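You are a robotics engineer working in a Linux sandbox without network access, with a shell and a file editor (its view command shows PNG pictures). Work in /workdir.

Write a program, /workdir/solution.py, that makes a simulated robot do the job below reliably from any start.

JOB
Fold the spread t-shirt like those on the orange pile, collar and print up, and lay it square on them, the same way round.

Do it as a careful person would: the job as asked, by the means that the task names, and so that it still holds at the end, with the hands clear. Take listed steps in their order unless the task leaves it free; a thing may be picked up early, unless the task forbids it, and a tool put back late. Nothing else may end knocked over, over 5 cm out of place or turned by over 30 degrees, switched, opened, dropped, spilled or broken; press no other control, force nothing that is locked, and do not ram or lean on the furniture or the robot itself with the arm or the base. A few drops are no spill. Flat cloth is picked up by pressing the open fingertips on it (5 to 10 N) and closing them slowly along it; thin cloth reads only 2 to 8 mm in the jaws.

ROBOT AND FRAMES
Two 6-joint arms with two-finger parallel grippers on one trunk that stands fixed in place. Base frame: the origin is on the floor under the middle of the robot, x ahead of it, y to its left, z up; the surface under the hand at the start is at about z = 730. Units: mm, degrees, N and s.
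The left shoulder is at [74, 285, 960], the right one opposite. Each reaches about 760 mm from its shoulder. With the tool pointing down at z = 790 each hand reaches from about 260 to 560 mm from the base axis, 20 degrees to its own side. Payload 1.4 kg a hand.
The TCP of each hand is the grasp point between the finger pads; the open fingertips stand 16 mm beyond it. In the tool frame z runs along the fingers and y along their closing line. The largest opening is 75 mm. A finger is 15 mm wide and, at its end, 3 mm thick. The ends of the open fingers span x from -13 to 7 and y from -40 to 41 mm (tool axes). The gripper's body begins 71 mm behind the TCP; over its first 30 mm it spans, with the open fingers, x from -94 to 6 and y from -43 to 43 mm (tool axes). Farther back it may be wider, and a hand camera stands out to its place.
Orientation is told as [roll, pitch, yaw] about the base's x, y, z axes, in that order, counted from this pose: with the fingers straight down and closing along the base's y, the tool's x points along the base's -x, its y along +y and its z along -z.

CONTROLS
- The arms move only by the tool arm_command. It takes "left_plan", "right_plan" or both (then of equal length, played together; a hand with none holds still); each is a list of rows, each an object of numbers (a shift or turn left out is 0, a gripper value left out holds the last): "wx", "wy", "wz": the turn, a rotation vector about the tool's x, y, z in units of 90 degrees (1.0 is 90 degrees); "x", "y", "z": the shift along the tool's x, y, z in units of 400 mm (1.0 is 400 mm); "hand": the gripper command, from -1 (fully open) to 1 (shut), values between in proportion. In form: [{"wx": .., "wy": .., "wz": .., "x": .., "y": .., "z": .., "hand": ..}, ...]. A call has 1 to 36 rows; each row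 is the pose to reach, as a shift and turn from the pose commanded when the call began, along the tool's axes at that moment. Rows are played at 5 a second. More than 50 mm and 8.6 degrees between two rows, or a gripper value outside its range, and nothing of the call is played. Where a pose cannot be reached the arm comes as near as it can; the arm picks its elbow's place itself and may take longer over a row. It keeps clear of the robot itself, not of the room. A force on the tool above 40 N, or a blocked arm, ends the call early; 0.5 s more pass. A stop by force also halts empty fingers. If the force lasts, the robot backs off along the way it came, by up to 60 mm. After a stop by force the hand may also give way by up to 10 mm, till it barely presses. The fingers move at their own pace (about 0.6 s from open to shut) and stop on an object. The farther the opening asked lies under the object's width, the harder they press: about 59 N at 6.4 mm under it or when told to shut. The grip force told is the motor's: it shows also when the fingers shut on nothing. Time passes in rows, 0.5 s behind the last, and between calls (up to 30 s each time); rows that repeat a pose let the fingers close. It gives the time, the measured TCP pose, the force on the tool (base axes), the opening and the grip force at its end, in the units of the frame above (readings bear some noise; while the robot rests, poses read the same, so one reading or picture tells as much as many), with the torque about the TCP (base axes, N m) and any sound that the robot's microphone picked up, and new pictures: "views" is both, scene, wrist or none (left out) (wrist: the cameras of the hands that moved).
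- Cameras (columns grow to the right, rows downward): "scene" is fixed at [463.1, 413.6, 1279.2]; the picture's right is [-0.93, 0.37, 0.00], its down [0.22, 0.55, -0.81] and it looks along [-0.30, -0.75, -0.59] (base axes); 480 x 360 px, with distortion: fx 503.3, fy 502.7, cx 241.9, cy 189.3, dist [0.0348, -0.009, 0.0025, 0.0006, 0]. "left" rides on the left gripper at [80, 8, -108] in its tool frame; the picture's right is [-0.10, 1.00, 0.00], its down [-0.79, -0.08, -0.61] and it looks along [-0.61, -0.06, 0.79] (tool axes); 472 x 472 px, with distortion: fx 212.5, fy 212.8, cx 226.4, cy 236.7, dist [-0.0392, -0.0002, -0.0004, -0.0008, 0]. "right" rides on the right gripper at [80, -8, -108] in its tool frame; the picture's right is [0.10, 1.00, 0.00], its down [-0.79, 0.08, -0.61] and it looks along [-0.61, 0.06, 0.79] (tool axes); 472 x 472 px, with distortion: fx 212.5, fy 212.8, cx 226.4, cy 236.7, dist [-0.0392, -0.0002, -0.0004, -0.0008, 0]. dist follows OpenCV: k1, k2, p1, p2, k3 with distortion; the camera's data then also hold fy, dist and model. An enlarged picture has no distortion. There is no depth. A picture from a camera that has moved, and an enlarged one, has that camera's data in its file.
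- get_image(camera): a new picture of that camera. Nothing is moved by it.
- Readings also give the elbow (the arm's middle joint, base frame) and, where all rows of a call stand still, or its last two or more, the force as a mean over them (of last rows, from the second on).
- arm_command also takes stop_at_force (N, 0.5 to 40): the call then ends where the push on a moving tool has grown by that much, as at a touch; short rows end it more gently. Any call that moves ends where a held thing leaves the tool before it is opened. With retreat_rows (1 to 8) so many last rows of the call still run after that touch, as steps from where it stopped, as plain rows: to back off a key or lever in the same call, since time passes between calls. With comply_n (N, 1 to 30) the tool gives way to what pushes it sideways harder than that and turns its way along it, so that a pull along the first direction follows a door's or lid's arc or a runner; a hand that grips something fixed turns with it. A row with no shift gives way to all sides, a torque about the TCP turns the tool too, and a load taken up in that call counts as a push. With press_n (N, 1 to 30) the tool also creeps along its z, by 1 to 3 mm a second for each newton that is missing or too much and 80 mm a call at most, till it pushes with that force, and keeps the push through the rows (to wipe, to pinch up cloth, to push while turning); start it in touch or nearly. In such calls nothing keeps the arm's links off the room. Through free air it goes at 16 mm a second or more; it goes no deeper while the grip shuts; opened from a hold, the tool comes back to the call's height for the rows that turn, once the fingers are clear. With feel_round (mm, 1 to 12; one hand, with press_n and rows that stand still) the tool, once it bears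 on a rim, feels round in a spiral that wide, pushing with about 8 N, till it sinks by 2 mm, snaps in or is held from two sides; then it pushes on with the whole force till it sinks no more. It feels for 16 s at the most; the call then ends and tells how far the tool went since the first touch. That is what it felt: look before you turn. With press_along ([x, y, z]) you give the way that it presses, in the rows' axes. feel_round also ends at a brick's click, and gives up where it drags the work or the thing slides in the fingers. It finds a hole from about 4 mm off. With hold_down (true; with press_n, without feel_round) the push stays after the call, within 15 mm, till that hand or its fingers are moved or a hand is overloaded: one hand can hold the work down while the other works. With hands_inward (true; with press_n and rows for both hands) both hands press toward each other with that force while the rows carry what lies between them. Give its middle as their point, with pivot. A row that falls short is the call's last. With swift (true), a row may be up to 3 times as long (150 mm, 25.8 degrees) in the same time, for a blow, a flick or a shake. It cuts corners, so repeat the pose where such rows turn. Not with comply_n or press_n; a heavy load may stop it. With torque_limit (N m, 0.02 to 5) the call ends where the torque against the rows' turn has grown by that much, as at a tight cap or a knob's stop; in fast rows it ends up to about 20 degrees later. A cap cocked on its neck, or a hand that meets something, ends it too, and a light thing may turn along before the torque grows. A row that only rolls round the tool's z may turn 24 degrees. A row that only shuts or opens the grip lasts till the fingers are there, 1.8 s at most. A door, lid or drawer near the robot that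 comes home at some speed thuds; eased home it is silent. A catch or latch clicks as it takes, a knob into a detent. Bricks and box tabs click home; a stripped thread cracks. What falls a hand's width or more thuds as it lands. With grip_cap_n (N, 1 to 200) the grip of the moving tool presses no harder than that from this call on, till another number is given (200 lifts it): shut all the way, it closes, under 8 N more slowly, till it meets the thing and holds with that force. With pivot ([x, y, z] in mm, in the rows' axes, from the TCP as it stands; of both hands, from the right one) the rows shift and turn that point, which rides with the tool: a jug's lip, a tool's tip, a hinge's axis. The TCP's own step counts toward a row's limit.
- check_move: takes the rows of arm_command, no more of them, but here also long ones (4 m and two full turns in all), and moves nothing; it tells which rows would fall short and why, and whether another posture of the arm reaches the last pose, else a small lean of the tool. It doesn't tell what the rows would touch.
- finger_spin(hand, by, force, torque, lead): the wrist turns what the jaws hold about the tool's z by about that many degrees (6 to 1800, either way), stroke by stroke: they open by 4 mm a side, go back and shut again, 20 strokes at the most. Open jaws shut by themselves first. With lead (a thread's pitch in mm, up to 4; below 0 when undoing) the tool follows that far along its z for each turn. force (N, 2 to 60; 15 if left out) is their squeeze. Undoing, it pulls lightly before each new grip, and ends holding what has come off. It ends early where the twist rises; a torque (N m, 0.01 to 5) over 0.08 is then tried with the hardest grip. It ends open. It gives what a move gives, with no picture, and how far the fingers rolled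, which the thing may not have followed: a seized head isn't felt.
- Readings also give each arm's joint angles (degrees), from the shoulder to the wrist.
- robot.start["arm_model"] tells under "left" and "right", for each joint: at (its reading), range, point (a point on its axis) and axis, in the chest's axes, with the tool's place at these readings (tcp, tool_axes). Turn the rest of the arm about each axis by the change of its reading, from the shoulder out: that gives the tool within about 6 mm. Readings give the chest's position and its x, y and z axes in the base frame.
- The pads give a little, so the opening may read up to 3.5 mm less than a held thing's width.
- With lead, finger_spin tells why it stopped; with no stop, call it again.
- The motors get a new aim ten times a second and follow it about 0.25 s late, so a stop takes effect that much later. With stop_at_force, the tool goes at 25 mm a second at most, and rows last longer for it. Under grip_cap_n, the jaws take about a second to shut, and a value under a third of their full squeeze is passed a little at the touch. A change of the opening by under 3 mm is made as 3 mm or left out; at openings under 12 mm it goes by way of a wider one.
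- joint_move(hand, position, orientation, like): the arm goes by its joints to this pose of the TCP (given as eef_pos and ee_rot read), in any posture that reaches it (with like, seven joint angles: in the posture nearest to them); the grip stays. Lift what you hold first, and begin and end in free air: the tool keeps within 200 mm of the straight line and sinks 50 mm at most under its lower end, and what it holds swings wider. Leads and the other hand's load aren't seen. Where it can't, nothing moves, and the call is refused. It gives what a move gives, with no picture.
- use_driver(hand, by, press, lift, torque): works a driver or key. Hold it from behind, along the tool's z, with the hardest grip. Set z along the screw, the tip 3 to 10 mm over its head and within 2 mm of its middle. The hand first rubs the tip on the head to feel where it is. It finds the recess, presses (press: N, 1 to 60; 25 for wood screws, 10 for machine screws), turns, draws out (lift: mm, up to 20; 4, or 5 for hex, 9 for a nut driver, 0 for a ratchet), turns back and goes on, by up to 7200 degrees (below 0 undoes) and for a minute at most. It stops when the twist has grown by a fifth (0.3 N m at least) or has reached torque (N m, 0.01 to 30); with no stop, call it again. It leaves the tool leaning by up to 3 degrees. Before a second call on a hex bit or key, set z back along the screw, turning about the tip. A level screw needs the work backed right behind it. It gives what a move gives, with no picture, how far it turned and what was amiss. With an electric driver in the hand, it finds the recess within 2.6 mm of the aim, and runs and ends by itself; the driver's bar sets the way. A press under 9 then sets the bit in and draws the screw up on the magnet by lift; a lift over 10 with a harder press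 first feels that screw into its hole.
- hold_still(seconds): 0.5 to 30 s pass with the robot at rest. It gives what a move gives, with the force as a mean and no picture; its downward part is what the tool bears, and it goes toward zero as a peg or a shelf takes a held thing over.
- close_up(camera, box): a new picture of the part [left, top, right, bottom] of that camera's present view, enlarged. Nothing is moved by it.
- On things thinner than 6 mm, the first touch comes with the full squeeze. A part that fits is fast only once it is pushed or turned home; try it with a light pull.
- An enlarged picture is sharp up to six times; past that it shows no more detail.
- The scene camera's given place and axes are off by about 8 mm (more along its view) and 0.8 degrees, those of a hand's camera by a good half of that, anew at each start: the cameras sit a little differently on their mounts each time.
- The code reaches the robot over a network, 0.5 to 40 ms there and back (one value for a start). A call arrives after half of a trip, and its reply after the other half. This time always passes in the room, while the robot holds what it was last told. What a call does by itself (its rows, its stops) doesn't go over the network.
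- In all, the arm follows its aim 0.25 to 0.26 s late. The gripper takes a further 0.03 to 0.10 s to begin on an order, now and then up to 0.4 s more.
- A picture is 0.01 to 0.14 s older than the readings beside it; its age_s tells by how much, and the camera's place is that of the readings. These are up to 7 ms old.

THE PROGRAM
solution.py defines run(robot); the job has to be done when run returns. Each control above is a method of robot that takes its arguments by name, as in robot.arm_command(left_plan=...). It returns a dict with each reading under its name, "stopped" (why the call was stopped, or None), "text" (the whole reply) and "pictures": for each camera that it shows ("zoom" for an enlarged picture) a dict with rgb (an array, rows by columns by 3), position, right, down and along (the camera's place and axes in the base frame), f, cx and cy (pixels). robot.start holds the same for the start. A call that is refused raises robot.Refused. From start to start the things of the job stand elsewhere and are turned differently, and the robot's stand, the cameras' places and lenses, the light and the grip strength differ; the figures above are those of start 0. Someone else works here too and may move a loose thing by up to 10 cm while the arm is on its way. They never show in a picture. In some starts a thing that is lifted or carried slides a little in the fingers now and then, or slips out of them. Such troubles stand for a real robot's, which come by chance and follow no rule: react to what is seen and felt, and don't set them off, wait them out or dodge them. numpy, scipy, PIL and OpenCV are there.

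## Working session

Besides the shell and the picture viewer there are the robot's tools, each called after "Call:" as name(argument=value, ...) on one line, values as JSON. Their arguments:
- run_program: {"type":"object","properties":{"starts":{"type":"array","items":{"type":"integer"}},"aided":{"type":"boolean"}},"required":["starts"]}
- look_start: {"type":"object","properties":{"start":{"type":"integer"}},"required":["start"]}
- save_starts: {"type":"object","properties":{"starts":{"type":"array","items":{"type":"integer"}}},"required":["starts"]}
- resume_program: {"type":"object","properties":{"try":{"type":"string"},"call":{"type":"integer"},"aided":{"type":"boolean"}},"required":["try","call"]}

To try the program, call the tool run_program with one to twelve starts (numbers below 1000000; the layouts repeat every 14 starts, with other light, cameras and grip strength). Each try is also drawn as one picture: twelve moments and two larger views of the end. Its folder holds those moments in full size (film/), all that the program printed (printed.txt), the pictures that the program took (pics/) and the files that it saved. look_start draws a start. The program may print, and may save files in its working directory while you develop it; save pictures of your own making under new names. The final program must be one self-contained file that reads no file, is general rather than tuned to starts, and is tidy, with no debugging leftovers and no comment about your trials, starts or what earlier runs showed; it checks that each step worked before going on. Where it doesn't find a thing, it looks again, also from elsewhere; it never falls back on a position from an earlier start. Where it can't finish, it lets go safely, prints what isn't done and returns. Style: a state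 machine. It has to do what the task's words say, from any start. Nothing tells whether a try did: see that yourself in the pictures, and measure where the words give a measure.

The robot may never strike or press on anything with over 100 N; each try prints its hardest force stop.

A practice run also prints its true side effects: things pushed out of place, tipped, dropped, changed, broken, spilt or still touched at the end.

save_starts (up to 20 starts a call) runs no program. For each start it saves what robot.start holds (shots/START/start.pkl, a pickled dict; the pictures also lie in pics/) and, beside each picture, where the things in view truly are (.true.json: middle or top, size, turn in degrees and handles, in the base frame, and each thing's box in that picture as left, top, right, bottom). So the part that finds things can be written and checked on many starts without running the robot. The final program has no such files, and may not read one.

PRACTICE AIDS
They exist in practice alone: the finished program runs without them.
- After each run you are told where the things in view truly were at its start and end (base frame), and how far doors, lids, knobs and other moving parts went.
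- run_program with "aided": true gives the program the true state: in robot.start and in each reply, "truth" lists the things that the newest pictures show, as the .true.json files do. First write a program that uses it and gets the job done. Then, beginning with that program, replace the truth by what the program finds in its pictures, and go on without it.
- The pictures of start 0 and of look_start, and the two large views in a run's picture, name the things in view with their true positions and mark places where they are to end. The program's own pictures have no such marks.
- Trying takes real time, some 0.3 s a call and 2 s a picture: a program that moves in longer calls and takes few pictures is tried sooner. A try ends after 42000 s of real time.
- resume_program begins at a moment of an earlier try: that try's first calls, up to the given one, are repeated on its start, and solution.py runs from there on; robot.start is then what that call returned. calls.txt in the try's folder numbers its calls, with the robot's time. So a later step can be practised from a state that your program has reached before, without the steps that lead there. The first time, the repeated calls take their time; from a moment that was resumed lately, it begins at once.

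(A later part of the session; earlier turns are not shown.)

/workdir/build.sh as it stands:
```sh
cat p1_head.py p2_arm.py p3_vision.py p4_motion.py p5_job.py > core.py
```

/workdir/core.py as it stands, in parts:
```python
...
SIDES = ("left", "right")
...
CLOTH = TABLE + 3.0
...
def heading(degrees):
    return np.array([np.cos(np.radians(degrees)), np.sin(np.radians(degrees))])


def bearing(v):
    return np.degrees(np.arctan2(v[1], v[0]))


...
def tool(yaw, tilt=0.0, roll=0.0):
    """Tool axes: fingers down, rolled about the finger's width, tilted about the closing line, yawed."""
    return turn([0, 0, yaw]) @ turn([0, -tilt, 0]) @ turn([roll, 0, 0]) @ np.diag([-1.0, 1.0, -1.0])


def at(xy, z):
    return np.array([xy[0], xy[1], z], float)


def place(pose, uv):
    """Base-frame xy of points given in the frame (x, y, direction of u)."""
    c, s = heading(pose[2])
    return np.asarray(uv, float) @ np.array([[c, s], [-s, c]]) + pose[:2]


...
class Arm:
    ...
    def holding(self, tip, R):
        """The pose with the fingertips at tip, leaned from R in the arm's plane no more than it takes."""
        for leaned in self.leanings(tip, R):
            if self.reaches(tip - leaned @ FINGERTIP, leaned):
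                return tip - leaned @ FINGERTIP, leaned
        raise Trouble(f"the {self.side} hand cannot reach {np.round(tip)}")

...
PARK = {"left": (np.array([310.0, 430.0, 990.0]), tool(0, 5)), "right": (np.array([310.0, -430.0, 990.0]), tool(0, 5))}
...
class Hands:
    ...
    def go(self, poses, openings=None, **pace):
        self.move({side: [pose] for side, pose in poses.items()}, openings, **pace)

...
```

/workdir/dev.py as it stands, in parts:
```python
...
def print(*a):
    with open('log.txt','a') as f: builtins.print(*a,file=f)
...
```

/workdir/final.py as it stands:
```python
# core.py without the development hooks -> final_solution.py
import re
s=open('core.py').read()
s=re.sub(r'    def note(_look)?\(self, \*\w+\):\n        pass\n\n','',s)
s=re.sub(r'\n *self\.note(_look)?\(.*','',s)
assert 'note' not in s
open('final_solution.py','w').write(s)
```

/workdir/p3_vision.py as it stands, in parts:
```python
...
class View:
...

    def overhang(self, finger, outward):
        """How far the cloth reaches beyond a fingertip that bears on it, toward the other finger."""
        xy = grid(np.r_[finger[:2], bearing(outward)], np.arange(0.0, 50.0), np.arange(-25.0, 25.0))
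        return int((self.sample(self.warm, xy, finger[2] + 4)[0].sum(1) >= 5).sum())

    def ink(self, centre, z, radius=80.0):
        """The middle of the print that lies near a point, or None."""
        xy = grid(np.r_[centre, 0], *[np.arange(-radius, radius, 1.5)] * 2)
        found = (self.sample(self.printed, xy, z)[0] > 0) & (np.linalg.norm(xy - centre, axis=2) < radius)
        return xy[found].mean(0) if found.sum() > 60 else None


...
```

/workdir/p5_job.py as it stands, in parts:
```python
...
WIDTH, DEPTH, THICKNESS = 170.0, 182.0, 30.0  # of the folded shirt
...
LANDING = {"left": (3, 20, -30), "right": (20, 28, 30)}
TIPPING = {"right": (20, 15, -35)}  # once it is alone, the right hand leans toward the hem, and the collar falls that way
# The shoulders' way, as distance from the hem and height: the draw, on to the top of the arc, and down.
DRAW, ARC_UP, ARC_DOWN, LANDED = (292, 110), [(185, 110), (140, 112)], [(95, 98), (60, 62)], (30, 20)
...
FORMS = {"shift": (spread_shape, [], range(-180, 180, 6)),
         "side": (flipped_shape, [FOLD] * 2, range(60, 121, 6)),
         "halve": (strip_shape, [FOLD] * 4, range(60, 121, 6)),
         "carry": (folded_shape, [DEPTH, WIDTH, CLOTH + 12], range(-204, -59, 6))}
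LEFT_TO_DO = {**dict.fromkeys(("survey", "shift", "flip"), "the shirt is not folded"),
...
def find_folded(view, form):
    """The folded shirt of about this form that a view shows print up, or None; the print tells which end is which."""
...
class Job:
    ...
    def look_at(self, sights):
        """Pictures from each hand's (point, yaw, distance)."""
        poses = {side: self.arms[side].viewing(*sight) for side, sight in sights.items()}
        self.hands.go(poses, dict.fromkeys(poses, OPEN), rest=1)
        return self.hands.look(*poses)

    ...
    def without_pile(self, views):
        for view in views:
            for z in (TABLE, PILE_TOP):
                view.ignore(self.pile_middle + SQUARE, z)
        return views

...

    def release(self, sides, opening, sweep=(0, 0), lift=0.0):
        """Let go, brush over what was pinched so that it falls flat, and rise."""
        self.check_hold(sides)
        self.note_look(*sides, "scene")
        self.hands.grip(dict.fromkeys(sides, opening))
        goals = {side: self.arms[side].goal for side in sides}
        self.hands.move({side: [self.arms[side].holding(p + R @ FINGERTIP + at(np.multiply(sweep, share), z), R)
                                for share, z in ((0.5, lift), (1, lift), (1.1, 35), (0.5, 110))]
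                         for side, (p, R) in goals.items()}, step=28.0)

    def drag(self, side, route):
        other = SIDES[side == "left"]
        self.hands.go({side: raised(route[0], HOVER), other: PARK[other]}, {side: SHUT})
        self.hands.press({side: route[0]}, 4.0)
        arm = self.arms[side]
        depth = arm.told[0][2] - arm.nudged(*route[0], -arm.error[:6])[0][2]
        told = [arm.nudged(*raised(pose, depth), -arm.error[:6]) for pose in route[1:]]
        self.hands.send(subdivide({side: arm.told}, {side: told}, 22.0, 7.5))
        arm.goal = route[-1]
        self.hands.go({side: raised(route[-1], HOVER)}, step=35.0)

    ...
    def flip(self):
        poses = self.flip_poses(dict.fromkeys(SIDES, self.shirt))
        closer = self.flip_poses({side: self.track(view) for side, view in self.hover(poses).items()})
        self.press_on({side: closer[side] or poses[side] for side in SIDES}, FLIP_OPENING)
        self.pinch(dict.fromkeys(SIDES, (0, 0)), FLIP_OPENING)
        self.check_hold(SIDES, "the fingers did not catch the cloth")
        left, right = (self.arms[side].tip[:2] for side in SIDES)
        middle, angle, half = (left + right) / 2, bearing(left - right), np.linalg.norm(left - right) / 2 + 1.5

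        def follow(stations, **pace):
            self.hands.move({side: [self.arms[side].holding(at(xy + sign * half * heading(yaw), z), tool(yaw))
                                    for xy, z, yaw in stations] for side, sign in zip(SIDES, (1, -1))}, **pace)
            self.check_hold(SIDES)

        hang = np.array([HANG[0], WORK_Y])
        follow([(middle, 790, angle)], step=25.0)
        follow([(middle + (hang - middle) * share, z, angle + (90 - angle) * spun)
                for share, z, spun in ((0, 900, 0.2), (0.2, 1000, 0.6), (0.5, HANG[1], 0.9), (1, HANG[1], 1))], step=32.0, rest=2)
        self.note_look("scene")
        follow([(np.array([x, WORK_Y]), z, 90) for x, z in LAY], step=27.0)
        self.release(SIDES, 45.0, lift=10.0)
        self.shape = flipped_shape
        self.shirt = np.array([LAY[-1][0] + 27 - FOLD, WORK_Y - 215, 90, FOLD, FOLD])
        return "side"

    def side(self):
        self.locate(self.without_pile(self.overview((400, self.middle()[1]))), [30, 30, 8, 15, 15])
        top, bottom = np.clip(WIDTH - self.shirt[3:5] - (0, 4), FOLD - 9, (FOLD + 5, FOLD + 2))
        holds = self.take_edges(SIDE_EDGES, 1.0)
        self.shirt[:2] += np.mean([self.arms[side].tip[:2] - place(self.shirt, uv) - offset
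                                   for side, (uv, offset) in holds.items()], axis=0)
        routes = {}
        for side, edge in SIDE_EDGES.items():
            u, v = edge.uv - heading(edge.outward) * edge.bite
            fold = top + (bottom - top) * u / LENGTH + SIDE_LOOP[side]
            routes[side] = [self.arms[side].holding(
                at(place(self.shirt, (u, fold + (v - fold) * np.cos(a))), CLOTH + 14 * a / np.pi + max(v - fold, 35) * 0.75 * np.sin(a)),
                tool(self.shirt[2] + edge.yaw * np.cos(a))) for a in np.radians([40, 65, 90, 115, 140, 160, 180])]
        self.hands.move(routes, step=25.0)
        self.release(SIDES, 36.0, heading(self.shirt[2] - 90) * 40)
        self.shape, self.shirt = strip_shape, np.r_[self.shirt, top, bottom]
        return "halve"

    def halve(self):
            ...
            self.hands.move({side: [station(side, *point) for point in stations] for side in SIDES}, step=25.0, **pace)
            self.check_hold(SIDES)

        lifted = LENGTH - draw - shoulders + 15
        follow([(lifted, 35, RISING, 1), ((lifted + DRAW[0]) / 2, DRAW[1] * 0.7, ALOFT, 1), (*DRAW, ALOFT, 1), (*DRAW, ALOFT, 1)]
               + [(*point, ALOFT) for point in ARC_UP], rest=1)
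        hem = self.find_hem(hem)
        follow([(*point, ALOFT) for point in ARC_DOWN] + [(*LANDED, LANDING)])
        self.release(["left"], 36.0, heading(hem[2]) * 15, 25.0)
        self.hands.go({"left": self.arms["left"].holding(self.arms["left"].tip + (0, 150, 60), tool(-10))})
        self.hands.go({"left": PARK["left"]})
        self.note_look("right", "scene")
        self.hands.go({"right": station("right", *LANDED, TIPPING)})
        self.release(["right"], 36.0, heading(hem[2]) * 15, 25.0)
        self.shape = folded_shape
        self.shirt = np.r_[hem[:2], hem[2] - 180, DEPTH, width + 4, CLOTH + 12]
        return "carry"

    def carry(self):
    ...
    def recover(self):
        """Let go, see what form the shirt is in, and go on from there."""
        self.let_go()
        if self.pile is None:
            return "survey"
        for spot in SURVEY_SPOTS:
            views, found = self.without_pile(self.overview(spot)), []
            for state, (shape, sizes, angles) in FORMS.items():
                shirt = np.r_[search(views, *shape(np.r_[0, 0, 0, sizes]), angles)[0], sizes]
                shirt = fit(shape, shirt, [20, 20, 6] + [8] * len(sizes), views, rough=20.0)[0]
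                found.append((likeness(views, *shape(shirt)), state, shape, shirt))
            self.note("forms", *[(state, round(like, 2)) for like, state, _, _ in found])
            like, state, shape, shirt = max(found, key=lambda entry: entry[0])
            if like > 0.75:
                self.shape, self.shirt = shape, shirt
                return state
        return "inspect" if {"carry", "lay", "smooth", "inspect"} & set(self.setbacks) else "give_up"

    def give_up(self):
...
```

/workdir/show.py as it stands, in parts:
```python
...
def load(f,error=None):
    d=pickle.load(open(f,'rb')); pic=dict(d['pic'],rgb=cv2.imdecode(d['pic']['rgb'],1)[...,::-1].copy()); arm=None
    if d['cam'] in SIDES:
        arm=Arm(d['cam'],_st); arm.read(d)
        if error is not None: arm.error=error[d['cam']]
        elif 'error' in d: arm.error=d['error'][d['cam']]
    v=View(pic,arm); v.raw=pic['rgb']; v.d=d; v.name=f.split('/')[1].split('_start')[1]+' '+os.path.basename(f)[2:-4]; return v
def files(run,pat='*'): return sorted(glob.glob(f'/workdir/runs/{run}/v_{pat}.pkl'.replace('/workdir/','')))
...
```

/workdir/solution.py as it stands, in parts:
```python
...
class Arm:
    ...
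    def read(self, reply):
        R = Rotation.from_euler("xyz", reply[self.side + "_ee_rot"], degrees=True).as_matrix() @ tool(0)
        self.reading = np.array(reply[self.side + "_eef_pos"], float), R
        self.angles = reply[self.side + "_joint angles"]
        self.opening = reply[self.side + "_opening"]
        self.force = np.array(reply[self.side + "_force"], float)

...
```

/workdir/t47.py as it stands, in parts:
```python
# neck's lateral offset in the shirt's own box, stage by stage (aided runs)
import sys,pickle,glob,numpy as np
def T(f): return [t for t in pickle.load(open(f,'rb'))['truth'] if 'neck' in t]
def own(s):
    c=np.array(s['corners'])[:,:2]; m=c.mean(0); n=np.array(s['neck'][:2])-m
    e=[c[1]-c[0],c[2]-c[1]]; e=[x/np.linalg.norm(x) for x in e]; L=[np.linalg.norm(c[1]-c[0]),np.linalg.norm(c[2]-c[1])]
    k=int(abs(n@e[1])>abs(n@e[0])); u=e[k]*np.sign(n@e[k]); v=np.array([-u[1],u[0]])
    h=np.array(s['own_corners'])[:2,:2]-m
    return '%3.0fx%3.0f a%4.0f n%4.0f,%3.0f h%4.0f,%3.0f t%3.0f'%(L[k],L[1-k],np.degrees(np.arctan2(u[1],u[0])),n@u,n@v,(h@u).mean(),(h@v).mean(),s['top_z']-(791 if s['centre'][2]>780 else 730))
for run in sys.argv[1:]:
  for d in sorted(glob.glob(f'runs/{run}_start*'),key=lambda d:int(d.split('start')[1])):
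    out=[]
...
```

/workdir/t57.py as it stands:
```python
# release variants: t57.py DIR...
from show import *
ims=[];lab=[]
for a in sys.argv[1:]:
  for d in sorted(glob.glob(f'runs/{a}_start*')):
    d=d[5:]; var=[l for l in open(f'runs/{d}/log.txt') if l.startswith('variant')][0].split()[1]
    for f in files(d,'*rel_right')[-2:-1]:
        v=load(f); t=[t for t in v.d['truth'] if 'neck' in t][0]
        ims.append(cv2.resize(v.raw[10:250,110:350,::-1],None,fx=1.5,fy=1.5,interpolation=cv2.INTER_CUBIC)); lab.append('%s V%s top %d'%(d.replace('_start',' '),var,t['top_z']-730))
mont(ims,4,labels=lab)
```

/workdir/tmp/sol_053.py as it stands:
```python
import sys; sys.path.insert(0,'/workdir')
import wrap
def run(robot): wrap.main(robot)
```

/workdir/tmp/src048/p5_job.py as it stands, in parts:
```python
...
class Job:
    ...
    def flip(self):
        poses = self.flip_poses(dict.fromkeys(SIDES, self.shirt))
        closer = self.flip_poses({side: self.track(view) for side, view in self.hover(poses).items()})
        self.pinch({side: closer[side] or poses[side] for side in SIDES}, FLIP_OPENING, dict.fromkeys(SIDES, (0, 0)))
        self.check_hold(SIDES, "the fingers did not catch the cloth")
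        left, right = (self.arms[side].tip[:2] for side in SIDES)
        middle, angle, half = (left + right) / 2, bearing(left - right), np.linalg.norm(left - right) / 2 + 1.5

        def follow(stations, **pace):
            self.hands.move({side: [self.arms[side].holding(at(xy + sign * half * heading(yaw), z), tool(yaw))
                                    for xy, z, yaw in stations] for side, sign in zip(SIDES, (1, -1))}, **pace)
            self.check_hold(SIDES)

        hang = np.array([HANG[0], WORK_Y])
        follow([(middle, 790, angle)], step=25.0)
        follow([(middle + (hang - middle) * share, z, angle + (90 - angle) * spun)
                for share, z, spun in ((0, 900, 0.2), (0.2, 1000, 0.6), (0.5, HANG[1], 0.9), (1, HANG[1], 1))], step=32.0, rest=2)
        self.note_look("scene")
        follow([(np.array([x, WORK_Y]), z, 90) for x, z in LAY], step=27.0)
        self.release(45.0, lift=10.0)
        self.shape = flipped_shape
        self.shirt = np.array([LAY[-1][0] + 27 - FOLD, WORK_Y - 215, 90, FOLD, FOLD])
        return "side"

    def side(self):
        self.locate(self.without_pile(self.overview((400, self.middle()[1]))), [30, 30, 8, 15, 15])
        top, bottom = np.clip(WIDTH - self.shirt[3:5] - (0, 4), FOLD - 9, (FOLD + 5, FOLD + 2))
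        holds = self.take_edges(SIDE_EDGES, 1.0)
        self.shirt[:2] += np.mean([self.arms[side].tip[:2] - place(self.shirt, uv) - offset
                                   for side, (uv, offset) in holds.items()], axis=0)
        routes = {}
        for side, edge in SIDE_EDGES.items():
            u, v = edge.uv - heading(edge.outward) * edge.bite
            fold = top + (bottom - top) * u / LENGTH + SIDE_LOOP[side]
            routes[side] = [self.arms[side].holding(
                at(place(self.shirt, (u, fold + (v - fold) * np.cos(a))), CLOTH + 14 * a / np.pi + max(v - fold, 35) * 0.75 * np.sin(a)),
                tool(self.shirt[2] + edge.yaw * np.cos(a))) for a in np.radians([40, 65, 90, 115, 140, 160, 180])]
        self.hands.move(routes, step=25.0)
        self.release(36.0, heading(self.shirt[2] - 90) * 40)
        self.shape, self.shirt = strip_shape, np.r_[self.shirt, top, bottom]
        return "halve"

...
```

Call:
resume_program(try="050_start152", call=107, aided=true)

```text
start 152: the program ran to its end; ended at 129 s after 13 calls; force stops 0; side effects: none; picture: runs/064_start152/film.png
truly, at the start (base frame, mm): orange t-shirt middle [428.0, 1.0, 732.0], its own corners (two of the hem, then the upper outer ends) [[590.0, -195.0, 732.0], [664.0, 97.0, 732.0], [387.0, 249.0, 733.0], [274.0, -197.0, 733.0]], the middle of its top edge [254.0, 45.0, 732.0], 100% lying open; folded orange t-shirt middle [312.0, -421.0, 781.0], turned -90.0 degrees; folded orange t-shirt middle [318.0, -423.0, 760.0], turned -89.0 degrees; folded orange t-shirt middle [312.0, -418.0, 740.0], turned -91.0 degrees
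truly, at the end (base frame, mm): orange t-shirt middle [504.0, 36.0, 743.0], its own corners (two of the hem, then the upper outer ends) [[456.0, 114.0, 745.0], [512.0, 130.0, 738.0], [472.0, 60.0, 741.0], [484.0, -11.0, 742.0]], the middle of its top edge [477.0, 124.0, 747.0], 28% lying open
```

Call:
resume_program(try="050_start152", call=107, aided=true)

```text
start 152: the program ran to its end; ended at 129 s after 13 calls; force stops 0; side effects: none; picture: runs/065_start152/film.png
truly, at the start (base frame, mm): orange t-shirt middle [428.0, 1.0, 732.0], its own corners (two of the hem, then the upper outer ends) [[590.0, -195.0, 732.0], [664.0, 97.0, 732.0], [387.0, 249.0, 733.0], [274.0, -197.0, 733.0]], the middle of its top edge [254.0, 45.0, 732.0], 100% lying open; folded orange t-shirt middle [312.0, -421.0, 781.0], turned -90.0 degrees; folded orange t-shirt middle [318.0, -423.0, 760.0], turned -89.0 degrees; folded orange t-shirt middle [312.0, -418.0, 740.0], turned -91.0 degrees
truly, at the end (base frame, mm): orange t-shirt middle [507.0, 51.0, 743.0], its own corners (two of the hem, then the upper outer ends) [[454.0, 131.0, 743.0], [516.0, 144.0, 737.0], [476.0, 76.0, 742.0], [486.0, 4.0, 741.0]], the middle of its top edge [479.0, 141.0, 740.0], 28% lying open
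```

```bash
cd /workdir && cp tmp/sol_048.py solution.py && python - <<'E'
s=open('t57.py').read().replace("[-2:]:","[-2:-1]:")
open('t57.py','w').write(s)
E
python t57.py 058 059 060 061 062 063 064 065
```

```text
(no output)
```

View /workdir/tmp/a.png

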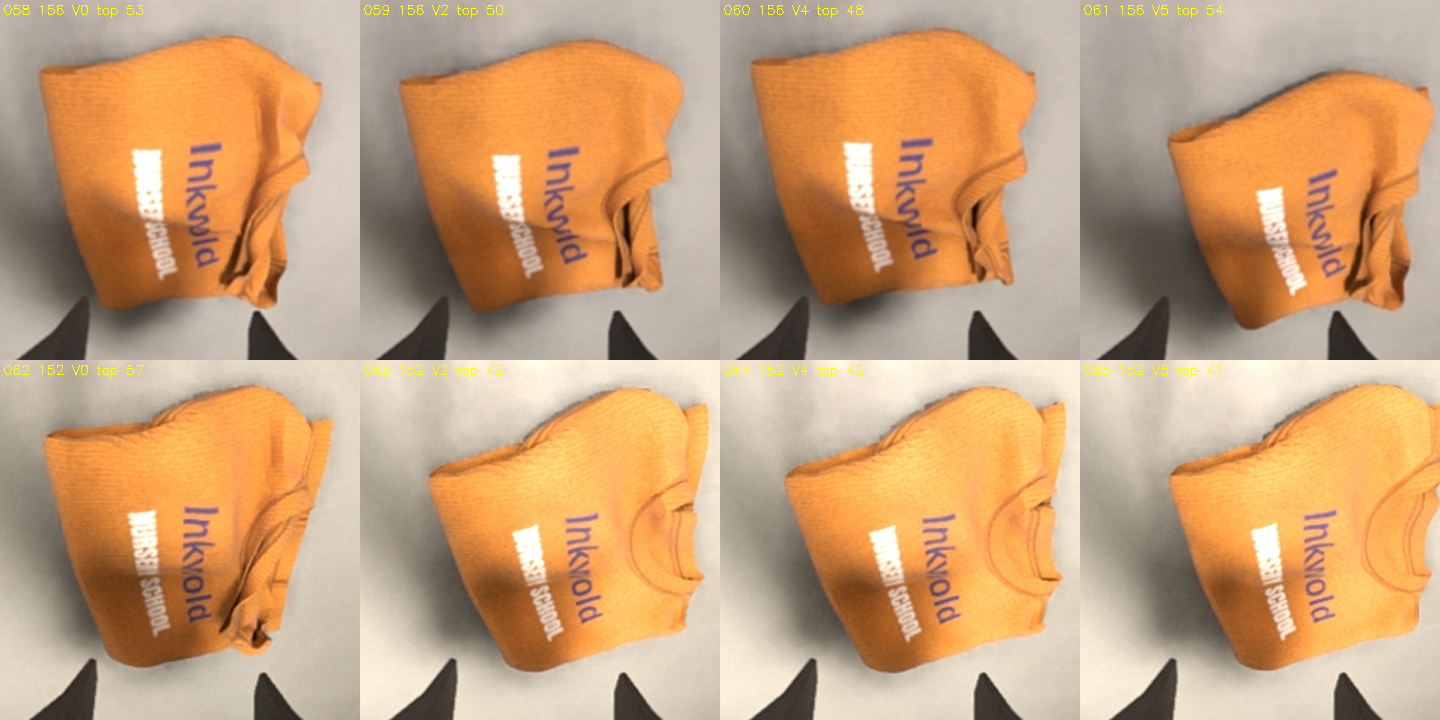

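```bash
cd /workdir && python - <<'E'
s=open('p5_job.py').read()
old=s[s.index("    def release(self"):s.index("    def drag(self")]
o=open('tmp/src048/p5_job.py').read()
s=s.replace(old,o[o.index("    def release(self"):o.index("    def drag(self")])
s=s.replace("self.release(SIDES, 45.0, lift=10.0)","self.release(45.0, lift=10.0)")
s=s.replace("self.release(SIDES, 36.0, heading(self.shirt[2] - 90) * 40)","self.release(36.0, heading(self.shirt[2] - 90) * 40)")
old=s[s.index('        self.release(["left"], 36.0'):s.index('        return "carry"')]
s=s.replace(old,'''        self.release(18.0, heading(hem[2]) * 45, 11.0)
        self.shape = folded_shape
        self.shirt = np.r_[place(hem, (8, 0)), hem[2] - 180, DEPTH, width + 4, CLOTH + 12]
        self.hands.go({"left": self.arms["left"].holding(self.arms["left"].tip + (0, 150, 60), tool(-10))})
        self.hands.go({"left": PARK["left"]})
''')
s=s.replace('''TIPPING = {"right": (20, 15, -35)}  # once it is alone, the right hand leans toward the hem, and the collar falls that way
''','')
s=s.replace('''            like, state, shape, shirt = max(found, key=lambda entry: entry[0])
            if like > 0.75:
''','''            like, state, shape, shirt = max(found, key=lambda entry: entry[0])
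            if like > 0.75 and shape is folded_shape:
                views = self.look_at({"right": (at(place(shirt, (DEPTH / 2, 0)), CLOTH), 0, 290)})
                shirt = find_folded(self.without_pile(views)[0], FORMS[state][1])
            if like > 0.75 and shirt is not None:
''')
s=s.replace('range(-204, -59, 6))}','range(-180, -89, 6))}')
open('p5_job.py','w').write(s)
E
sh build.sh && python final.py && cat > t58.py <<'E'
# direction of the bundle told by its print, in the carry's first view
from show import *
for run in sys.argv[1:]:
  out=[]
  for d in sorted(glob.glob(f'runs/{run}_start*'),key=lambda d:int(d.split('start')[1])):
    c=files(d[5:],'*carry_right')
    if len(c)<3: continue
    v=load(c[2]); job=pickle.loads(pickle.load(open(sorted(glob.glob(d+'/state_*carry.pkl'))[0],'rb'))[2]); job.without_pile([v])
    g=find_folded(v,FORMS['carry'][1])
    if g is None: out.append('None'); continue
    m=place(g,(g[3]/2,0)); k=v.ink(m,g[5])-m
    out.append('%s:%d(%d,%d)'%(d.split('start')[1],g[2],bearing(k),np.linalg.norm(k)))
  print(run,' '.join(out))
E
python t58.py 038 050 053; python mock.py q 0 5 8 2>&1 | tail
```

```text
038 112:-80(-74,32) 113:-90(-87,29) 114:-90(-84,51) 115:-80(-68,25) 117:-80(-70,40) 118:-80(-65,31) 119:-90(-78,20) 120:-90(-75,30) 121:-90(-85,36) 122:-80(-66,20) 123:-80(-55,28)
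050 148:-90(-66,30) 149:-80(-65,28) 150:-100(-89,30) 151:-90(-50,29) 152:-80(-65,28) 153:-90(-76,29) 154:-90(-70,36) 155:-80(-66,39) 157:-80(-81,24) 158:-70(-68,28) 159:-90(-69,26)
053 114:-90(-55,34) 116:-90(-73,29) 139:-70(-48,19) 140:-90(-77,28) 144:-80(-75,31) 148:0(-25,15) 149:-80(-46,23) 152:-90(-87,36) 153:-90(-74,27) 156:-80(-53,22) 157:20(-19,38) 158:-100(-92,24)
Done: the shirt lies on the pile, its size off by 3 mm and its edges by up to 2 mm
0 t=189 calls 123 pics 45 survey:46 shift:160 flip:75 side:53 halve:38 carry:309 lay:536 smooth:536 inspect:533
Done: the shirt lies on the pile, its size off by 3 mm and its edges by up to 3 mm
5 t=196 calls 128 pics 45 survey:74 shift:172 flip:77 side:56 halve:36 carry:302 lay:467 smooth:480 inspect:528
Done: the shirt lies on the pile, its size off by 3 mm and its edges by up to 2 mm
8 t=210 calls 140 pics 48 survey:58 shift:128 flip:76 side:53 halve:33 carry:295 lay:455 smooth:468 inspect:531
```

```bash
cd /workdir && cp tmp/sol_053.py solution.py; cp core.py tmp/core_066.py
```

```text
(no output)
```

Call:
run_program(starts=[156,116,152,157,153,148,149,114,139,140,150,154], aided=true)

```text
start 156: the program ran to its end; ended at 209 s after 175 calls; force stops 0; side effects: none; picture: runs/066_start156/film.png
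truly, at the start (base frame, mm): orange t-shirt middle [397.0, 90.0, 732.0], its own corners (two of the hem, then the upper outer ends) [[622.0, -29.0, 732.0], [578.0, 269.0, 732.0], [264.0, 303.0, 733.0], [331.0, -152.0, 733.0]], the middle of its top edge [219.0, 64.0, 732.0], 100% lying open; folded orange t-shirt middle [312.0, -321.0, 781.0], turned -90.0 degrees; folded orange t-shirt middle [318.0, -323.0, 760.0], turned -89.0 degrees; folded orange t-shirt middle [312.0, -318.0, 740.0], turned -91.0 degrees
truly, at the end (base frame, mm): orange t-shirt middle [303.0, -322.0, 802.0], its own corners (two of the hem, then the upper outer ends) [[394.0, -286.0, 800.0], [401.0, -348.0, 799.0], [325.0, -282.0, 809.0], [270.0, -278.0, 803.0]], the middle of its top edge [392.0, -327.0, 799.0], 28% lying open; folded orange t-shirt middle [312.0, -321.0, 781.0], turned -90.0 degrees; folded orange t-shirt middle [318.0, -323.0, 760.0], turned -89.0 degrees; folded orange t-shirt middle [312.0, -318.0, 740.0], turned -91.0 degrees
Done: the shirt lies on the pile, its size off by 15 mm and its edges by up to 17 mm
end None t=209 real=1774

start 116: the program ran to its end; ended at 213 s after 181 calls; force stops 0; side effects: none; picture: runs/066_start116/film.png
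truly, at the start (base frame, mm): orange t-shirt middle [416.0, -57.0, 732.0], its own corners (two of the hem, then the upper outer ends) [[636.0, -185.0, 732.0], [604.0, 115.0, 733.0], [291.0, 162.0, 733.0], [340.0, -296.0, 733.0]], the middle of its top edge [237.0, -76.0, 732.0], 100% lying open; folded orange t-shirt middle [312.0, -471.0, 781.0], turned -90.0 degrees; folded orange t-shirt middle [318.0, -473.0, 760.0], turned -89.0 degrees; folded orange t-shirt middle [312.0, -468.0, 740.0], turned -91.0 degrees
truly, at the end (base frame, mm): orange t-shirt middle [299.0, -472.0, 802.0], its own corners (two of the hem, then the upper outer ends) [[412.0, -448.0, 805.0], [410.0, -517.0, 799.0], [311.0, -425.0, 809.0], [269.0, -463.0, 796.0]], the middle of its top edge [376.0, -468.0, 797.0], 30% lying open; folded orange t-shirt middle [311.0, -472.0, 781.0], turned -90.0 degrees; folded orange t-shirt middle [317.0, -474.0, 760.0], turned -89.0 degrees; folded orange t-shirt middle [312.0, -468.0, 740.0], turned -92.0 degrees
Done: the shirt lies on the pile, its size off by 9 mm and its edges by up to 14 mm
end None t=213 real=1876

start 152: the program ran to its end; ended at 213 s after 177 calls; force stops 0; side effects: none; picture: runs/066_start152/film.png
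truly, at the start (base frame, mm): orange t-shirt middle [428.0, 1.0, 732.0], its own corners (two of the hem, then the upper outer ends) [[590.0, -195.0, 732.0], [664.0, 97.0, 732.0], [387.0, 249.0, 733.0], [274.0, -197.0, 733.0]], the middle of its top edge [254.0, 45.0, 732.0], 100% lying open; folded orange t-shirt middle [312.0, -421.0, 781.0], turned -90.0 degrees; folded orange t-shirt middle [318.0, -423.0, 760.0], turned -89.0 degrees; folded orange t-shirt middle [312.0, -418.0, 740.0], turned -91.0 degrees
truly, at the end (base frame, mm): orange t-shirt middle [304.0, -425.0, 802.0], its own corners (two of the hem, then the upper outer ends) [[408.0, -404.0, 804.0], [407.0, -464.0, 799.0], [327.0, -390.0, 807.0], [299.0, -438.0, 796.0]], the middle of its top edge [381.0, -416.0, 805.0], 29% lying open; folded orange t-shirt middle [312.0, -422.0, 781.0], turned -90.0 degrees
Done: the shirt lies on the pile, its size off by 13 mm and its edges by up to 9 mm
end None t=213 real=1885

start 157: the program ran to its end; ended at 206 s after 179 calls; force stops 0; side effects: none; picture: runs/066_start157/film.png
truly, at the start (base frame, mm): orange t-shirt middle [526.0, 87.0, 732.0], its own corners (two of the hem, then the upper outer ends) [[709.0, -90.0, 732.0], [750.0, 209.0, 732.0], [458.0, 329.0, 733.0], [395.0, -127.0, 733.0]], the middle of its top edge [348.0, 112.0, 732.0], 100% lying open; folded orange t-shirt middle [412.0, -321.0, 781.0], turned -90.0 degrees; folded orange t-shirt middle [418.0, -323.0, 760.0], turned -89.0 degrees; folded orange t-shirt middle [412.0, -318.0, 740.0], turned -91.0 degrees
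truly, at the end (base frame, mm): orange t-shirt middle [398.0, -325.0, 802.0], its own corners (two of the hem, then the upper outer ends) [[503.0, -300.0, 801.0], [497.0, -367.0, 799.0], [409.0, -315.0, 796.0], [364.0, -295.0, 796.0]], the middle of its top edge [475.0, -332.0, 814.0], 30% lying open; folded orange t-shirt middle [410.0, -321.0, 781.0], turned -91.0 degrees; folded orange t-shirt middle [417.0, -323.0, 760.0], turned -90.0 degrees; folded orange t-shirt middle [410.0, -318.0, 740.0], turned -93.0 degrees
Done: the shirt lies on the pile, its size off by 17 mm and its edges by up to 17 mm
end None t=206 real=1782

start 153: the program ran to its end; ended at 213 s after 176 calls; force stops 0; side effects: none; picture: runs/066_start153/film.png
truly, at the start (base frame, mm): orange t-shirt middle [374.0, -90.0, 732.0], its own corners (two of the hem, then the upper outer ends) [[575.0, -247.0, 732.0], [584.0, 54.0, 732.0], [280.0, 143.0, 733.0], [266.0, -317.0, 733.0]], the middle of its top edge [194.0, -85.0, 732.0], 100% lying open; folded orange t-shirt middle [312.0, -471.0, 781.0], turned -90.0 degrees; folded orange t-shirt middle [318.0, -473.0, 760.0], turned -89.0 degrees; folded orange t-shirt middle [312.0, -468.0, 740.0], turned -91.0 degrees
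truly, at the end (base frame, mm): orange t-shirt middle [301.0, -469.0, 802.0], its own corners (two of the hem, then the upper outer ends) [[404.0, -454.0, 801.0], [405.0, -496.0, 799.0], [324.0, -450.0, 808.0], [289.0, -460.0, 796.0]], the middle of its top edge [380.0, -476.0, 797.0], 31% lying open; folded orange t-shirt middle [312.0, -471.0, 781.0], turned -90.0 degrees; folded orange t-shirt middle [318.0, -473.0, 760.0], turned -89.0 degrees; folded orange t-shirt middle [312.0, -468.0, 740.0], turned -91.0 degrees
Done: the shirt lies on the pile, its size off by 21 mm and its edges by up to 17 mm
end None t=212 real=1817

start 148: the program ran to its end; ended at 225 s after 187 calls; force stops 0; side effects: none; picture: runs/066_start148/film.png
truly, at the start (base frame, mm): orange t-shirt middle [467.0, -4.0, 732.0], its own corners (two of the hem, then the upper outer ends) [[635.0, -195.0, 732.0], [700.0, 99.0, 732.0], [418.0, 242.0, 733.0], [319.0, -207.0, 733.0]], the middle of its top edge [291.0, 35.0, 732.0], 100% lying open; folded orange t-shirt middle [362.0, -421.0, 781.0], turned -90.0 degrees; folded orange t-shirt middle [368.0, -423.0, 760.0], turned -89.0 degrees; folded orange t-shirt middle [362.0, -418.0, 740.0], turned -91.0 degrees
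truly, at the end (base frame, mm): orange t-shirt middle [346.0, -422.0, 801.0], its own corners (two of the hem, then the upper outer ends) [[455.0, -398.0, 801.0], [447.0, -463.0, 799.0], [370.0, -386.0, 806.0], [337.0, -432.0, 797.0]], the middle of its top edge [426.0, -420.0, 802.0], 29% lying open; folded orange t-shirt middle [362.0, -422.0, 781.0], turned -90.0 degrees; folded orange t-shirt middle [368.0, -423.0, 760.0], turned -89.0 degrees; folded orange t-shirt middle [362.0, -418.0, 740.0], turned -91.0 degrees
Done: the shirt lies on the pile, its size off by 14 mm and its edges by up to 11 mm
end None t=225 real=1919

start 149: the program ran to its end; ended at 211 s after 176 calls; force stops 0; side effects: none; picture: runs/066_start149/film.png
truly, at the start (base frame, mm): orange t-shirt middle [432.0, -45.0, 732.0], its own corners (two of the hem, then the upper outer ends) [[616.0, -221.0, 732.0], [655.0, 78.0, 733.0], [362.0, 197.0, 733.0], [302.0, -260.0, 733.0]], the middle of its top edge [254.0, -21.0, 732.0], 100% lying open; folded orange t-shirt middle [312.0, -471.0, 781.0], turned -90.0 degrees; folded orange t-shirt middle [318.0, -473.0, 760.0], turned -89.0 degrees; folded orange t-shirt middle [312.0, -468.0, 740.0], turned -91.0 degrees
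truly, at the end (base frame, mm): orange t-shirt middle [292.0, -471.0, 803.0], its own corners (two of the hem, then the upper outer ends) [[388.0, -455.0, 802.0], [393.0, -504.0, 799.0], [328.0, -431.0, 807.0], [255.0, -463.0, 796.0]], the middle of its top edge [378.0, -462.0, 806.0], 27% lying open; folded orange t-shirt middle [312.0, -471.0, 781.0], turned -90.0 degrees; folded orange t-shirt middle [318.0, -473.0, 760.0], turned -89.0 degrees; folded orange t-shirt middle [312.0, -468.0, 740.0], turned -91.0 degrees
Done: the shirt lies on the pile, its size off by 5 mm and its edges by up to 15 mm
end None t=211 real=1854

start 114: the program ran to its end; ended at 218 s after 183 calls; force stops 0; side effects: none; picture: runs/066_start114/film.png
truly, at the start (base frame, mm): orange t-shirt middle [397.0, 90.0, 732.0], its own corners (two of the hem, then the upper outer ends) [[622.0, -29.0, 732.0], [578.0, 269.0, 732.0], [264.0, 303.0, 733.0], [331.0, -152.0, 733.0]], the middle of its top edge [219.0, 64.0, 732.0], 100% lying open; folded orange t-shirt middle [312.0, -321.0, 781.0], turned -90.0 degrees; folded orange t-shirt middle [319.0, -323.0, 760.0], turned -89.0 degrees; folded orange t-shirt middle [313.0, -318.0, 740.0], turned -91.0 degrees
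truly, at the end (base frame, mm): orange t-shirt middle [311.0, -326.0, 802.0], its own corners (two of the hem, then the upper outer ends) [[411.0, -281.0, 802.0], [412.0, -341.0, 800.0], [330.0, -295.0, 804.0], [280.0, -291.0, 796.0]], the middle of its top edge [390.0, -341.0, 800.0], 30% lying open; folded orange t-shirt middle [312.0, -321.0, 781.0], turned -90.0 degrees; folded orange t-shirt middle [313.0, -318.0, 740.0], turned -91.0 degrees
Done: the shirt lies on the pile, its size off by 21 mm and its edges by up to 15 mm
end None t=218 real=1904

start 139: the program ran to its end; ended at 207 s after 178 calls; force stops 0; side effects: none; picture: runs/066_start139/film.png
truly, at the start (base frame, mm): orange t-shirt middle [374.0, -90.0, 732.0], its own corners (two of the hem, then the upper outer ends) [[575.0, -247.0, 732.0], [584.0, 54.0, 732.0], [280.0, 143.0, 733.0], [266.0, -317.0, 733.0]], the middle of its top edge [194.0, -85.0, 732.0], 100% lying open; folded orange t-shirt middle [312.0, -471.0, 781.0], turned -90.0 degrees; folded orange t-shirt middle [318.0, -473.0, 760.0], turned -89.0 degrees; folded orange t-shirt middle [312.0, -468.0, 740.0], turned -91.0 degrees
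truly, at the end (base frame, mm): orange t-shirt middle [300.0, -473.0, 802.0], its own corners (two of the hem, then the upper outer ends) [[404.0, -463.0, 801.0], [403.0, -511.0, 798.0], [319.0, -441.0, 811.0], [290.0, -469.0, 798.0]], the middle of its top edge [376.0, -479.0, 801.0], 30% lying open; folded orange t-shirt middle [312.0, -471.0, 781.0], turned -90.0 degrees; folded orange t-shirt middle [318.0, -473.0, 760.0], turned -89.0 degrees; folded orange t-shirt middle [312.0, -468.0, 740.0], turned -91.0 degrees
Done: the shirt lies on the pile, its size off by 13 mm and its edges by up to 11 mm
end None t=207 real=1725

start 140: the program ran to its end; ended at 206 s after 172 calls; force stops 0; side effects: none; picture: runs/066_start140/film.png
truly, at the start (base frame, mm): orange t-shirt middle [420.0, -46.0, 732.0], its own corners (two of the hem, then the upper outer ends) [[610.0, -215.0, 732.0], [639.0, 84.0, 733.0], [342.0, 193.0, 733.0], [297.0, -265.0, 733.0]], the middle of its top edge [241.0, -28.0, 732.0], 100% lying open; folded orange t-shirt middle [312.0, -521.0, 781.0], turned -90.0 degrees; folded orange t-shirt middle [318.0, -523.0, 760.0], turned -89.0 degrees; folded orange t-shirt middle [312.0, -518.0, 740.0], turned -91.0 degrees
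truly, at the end (base frame, mm): orange t-shirt middle [305.0, -521.0, 802.0], its own corners (two of the hem, then the upper outer ends) [[415.0, -494.0, 800.0], [406.0, -563.0, 798.0], [347.0, -493.0, 800.0], [254.0, -494.0, 799.0]], the middle of its top edge [384.0, -523.0, 797.0], 29% lying open; folded orange t-shirt middle [312.0, -521.0, 781.0], turned -90.0 degrees; folded orange t-shirt middle [318.0, -523.0, 760.0], turned -89.0 degrees; folded orange t-shirt middle [312.0, -518.0, 740.0], turned -91.0 degrees
Done: the shirt lies on the pile, its size off by 7 mm and its edges by up to 10 mm
end None t=206 real=1728

start 150: the program ran to its end; ended at 212 s after 181 calls; force stops 0; side effects: none; picture: runs/066_start150/film.png
truly, at the start (base frame, mm): orange t-shirt middle [481.0, -89.0, 732.0], its own corners (two of the hem, then the upper outer ends) [[695.0, -227.0, 732.0], [677.0, 73.0, 732.0], [366.0, 134.0, 733.0], [394.0, -325.0, 733.0]], the middle of its top edge [301.0, -100.0, 732.0], 100% lying open; folded orange t-shirt middle [362.0, -521.0, 781.0], turned -90.0 degrees; folded orange t-shirt middle [368.0, -523.0, 760.0], turned -89.0 degrees; folded orange t-shirt middle [362.0, -518.0, 740.0], turned -91.0 degrees
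truly, at the end (base frame, mm): orange t-shirt middle [348.0, -521.0, 802.0], its own corners (two of the hem, then the upper outer ends) [[447.0, -503.0, 801.0], [451.0, -555.0, 799.0], [374.0, -505.0, 804.0], [337.0, -500.0, 798.0]], the middle of its top edge [432.0, -533.0, 797.0], 30% lying open; folded orange t-shirt middle [359.0, -525.0, 781.0], turned -91.0 degrees; folded orange t-shirt middle [366.0, -526.0, 760.0], turned -89.0 degrees; folded orange t-shirt middle [360.0, -521.0, 740.0], turned -92.0 degrees
Not done neatly: the shirt lies on the pile, its size off by 25 mm and its edges by up to 16 mm
end None t=212 real=1826

start 154: the program ran to its end; ended at 214 s after 180 calls; force stops 0; side effects: none; picture: runs/066_start154/film.png
truly, at the start (base frame, mm): orange t-shirt middle [420.0, -46.0, 732.0], its own corners (two of the hem, then the upper outer ends) [[610.0, -215.0, 732.0], [639.0, 84.0, 733.0], [342.0, 193.0, 733.0], [297.0, -265.0, 733.0]], the middle of its top edge [241.0, -28.0, 732.0], 100% lying open; folded orange t-shirt middle [312.0, -521.0, 781.0], turned -90.0 degrees; folded orange t-shirt middle [318.0, -523.0, 760.0], turned -89.0 degrees; folded orange t-shirt middle [312.0, -518.0, 740.0], turned -91.0 degrees
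truly, at the end (base frame, mm): orange t-shirt middle [303.0, -515.0, 802.0], its own corners (two of the hem, then the upper outer ends) [[396.0, -484.0, 801.0], [393.0, -549.0, 798.0], [339.0, -484.0, 811.0], [319.0, -511.0, 802.0]], the middle of its top edge [369.0, -531.0, 796.0], 28% lying open; folded orange t-shirt middle [311.0, -521.0, 781.0], turned -90.0 degrees
Done: the shirt lies on the pile, its size off by 12 mm and its edges by up to 20 mm
end None t=214 real=1888
```

```bash
cd /workdir && cp tmp/sol_048.py solution.py; python t47.py 066; for d in runs/066_start*; do echo $d $(grep -E "overhang|again|> laid" $d/log.txt | sed 's/  > //; s/overhang/oh/' | tr '\n' ';'); done; python t48.py 066
```

```text
114 380x160 a -89 n 191, 14 h-177,-11 t 23 | 181x180 a 104 n  73,-23 h  85,  8 t 41 | 186x161 a   6 n  61,-24 h  85,  6 t 39 | 183x164 a   6 n  61,-23 h  86,  5 t 33
116 368x131 a -88 n 187, -4 h-188,-12 t 43 | 173x165 a  95 n  80, 12 h  83,  2 t 39 | 193x171 a  -3 n  61, 11 h  95, -1 t 37 | 195x172 a  -3 n  59, 12 h  95, -1 t 33
139 372x159 a -93 n 191,  0 h-180, -3 t 25 | 174x178 a  91 n  82,  2 h  83, -5 t 37 | 194x160 a  -4 n  61,  1 h  89, -1 t 38 | 193x160 a  -5 n  60,  5 h  88, -0 t 33
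140 371x158 a -90 n 194, -4 h-183, -5 t 28 | 164x170 a  92 n  77,  4 h  85,  4 t 40 | 194x172 a  -3 n  69,  2 h  94,  1 t 37 | 196x172 a  -4 n  68,  6 h  94,  2 t 36
148 365x159 a -86 n 195, -2 h-181,-10 t 26 | 173x170 a  97 n  84, 10 h  86,  6 t 35 | 196x171 a  -4 n  65, 11 h  91,  4 t 35 | 196x171 a  -4 n  65, 13 h  91,  4 t 32
149 375x158 a -94 n 191,  0 h-180, -3 t 33 | 162x167 a  91 n  87, 16 h  77, -1 t 42 | 166x160 a  -2 n  75, 12 h  86, -1 t 40 | 171x161 a  -2 n  74, 16 h  87, -1 t 36
150 372x159 a -93 n 195,  6 h-178,  1 t 32 | 168x167 a  92 n  87, -1 h  83,  2 t 56 | 181x162 a  -3 n  75, -6 h  88, -0 t 43 | 180x164 a  -6 n  71, -4 h  88,  2 t 36
152 373x153 a -88 n 191,  2 h-184, -5 t 30 | 175x171 a  92 n  75, 17 h  87,  1 t 35 | 192x168 a  -2 n  63, 11 h  91, -2 t 36 | 194x170 a  -2 n  64, 15 h  91, -2 t 34
153 374x161 a -88 n 194,  2 h-178,  0 t 41 | 181x170 a  94 n  84, -2 h  84, -2 t 38 | 183x160 a  -0 n  64, -3 h  90, -2 t 40 | 187x162 a  -0 n  66, -2 h  90, -1 t 32
154 377x130 a -85 n 189, -5 h-188, -7 t 31 | 157x171 a 109 n  47,-17 h  80,  1 t 52 | 163x171 a  -2 n  61,-12 h  85,  6 t 45 | 165x171 a  -2 n  60,-10 h  85,  5 t 42
156 374x158 a -86 n 195,  8 h-181, -8 t 22 | 169x171 a 105 n  79,-11 h  83,  5 t 44 | 176x172 a   2 n  82, -7 h  86,  6 t 42 | 178x171 a   2 n  80, -6 h  86,  4 t 34
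157 369x166 a -88 n 193,  0 h-177, -8 t 27 | 165x182 a  98 n  87, -4 h  81,  2 t 43 | 185x172 a  -5 n  64, -3 h  86,  4 t 40 | 188x173 a  -7 n  63,  3 h  88,  5 t 33
runs/066_start114 oh left 25;oh right 32;oh left 24;oh right 24;laid [ 7.5 4.8 2.9 1.9 16.4 30.1] 47.13 1.0;laid [ 5.8 0.4 1.7 1. 20.8 30.1] 51.02 1.0;
runs/066_start116 oh left 26;oh right 33;oh left 30;oh right 23;laid [ 6.2 -2.8 -3.8 4.6 5.2 30.2] 38.32 1.0;laid [ 5.3 -3.7 -3.8 5.5 9.2 30.2] 41.87 1.0;
runs/066_start139 oh left 24;oh right 30;oh left 25;oh right 23;laid [ 2. 2. -0.5 2.4 10.3 30.3] 41.71 0.99;laid [ 0.7 4.2 0.1 2.5 13.2 30.3] 44.71 0.98;
runs/066_start140 oh left 23;oh right 30;oh left 26;oh right 24;laid [ 9.7 -3.7 -1.6 6.3 4.1 30.2] 38.44 1.0;laid [ 8.8 -0. -1.5 6.8 7.5 30.3] 42.52 1.0;
runs/066_start148 oh left 25;oh right 32;oh left 25;oh right 22;laid [ 0.2 0.6 -1.2 1.8 11.7 30.2] 42.02 0.99;laid [-0.7 2.5 -0.4 2.4 13.6 30.2] 44.29 0.99;
runs/066_start149 oh left 22;oh right 31;oh left 26;oh right 24;laid [-11.1 7.1 2.2 -2.4 4. 30.3] 32.84 1.0;laid [-12.6 8.4 3. -1.1 5.4 30.3] 35.49 1.0;
runs/066_start150 oh left 26;oh right 30;oh left 23;oh right 25;laid [ 0.9 5. -0.8 -0.2 19.9 30.4] 47.14 1.0;laid [-1.9 0.6 -0.8 -0. 25.2 30.4] 51.46 1.0;
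runs/066_start152 oh left 26;oh right 32;oh left 27;oh right 21;laid [ 2.3 0. -0.3 -1.2 8.4 30.2] 37.7 1.0;laid [ 2.9 2.2 0.7 -1.4 13.2 30.2] 41.5 0.99;
runs/066_start153 oh left 24;oh right 30;oh left 23;oh right 23;laid [ 2.2 3.6 -0.9 1.6 17.3 30.4] 45.45 0.99;laid [ 0.3 3.9 -0.9 0.7 20.5 30.3] 45.87 0.99;
runs/066_start154 oh left 25;oh right 30;oh left 22;oh right 22;laid [-5.5 12.5 1.6 -5. 9. 30.3] 36.0 1.0;laid [-5.1 15.4 2.5 -4.8 11.7 30.2] 39.51 1.0;
runs/066_start156 oh left 21;oh right 32;oh left 23;oh right 24;laid [-4. 10.5 4.3 -8. 10.9 30.2] 36.16 1.0;laid [-4.2 11. 3.8 -7.2 14.9 30.2] 38.0 1.0;
runs/066_start157 oh left 25;oh right 32;oh left 21;oh right 22;laid [ -0.2 -9. 355.6 -3.4 11.6 30.3] 39.12 1.0;laid [ -2.7 -8. 354.7 -1.3 17. 30.3] 43.65 1.0;
```

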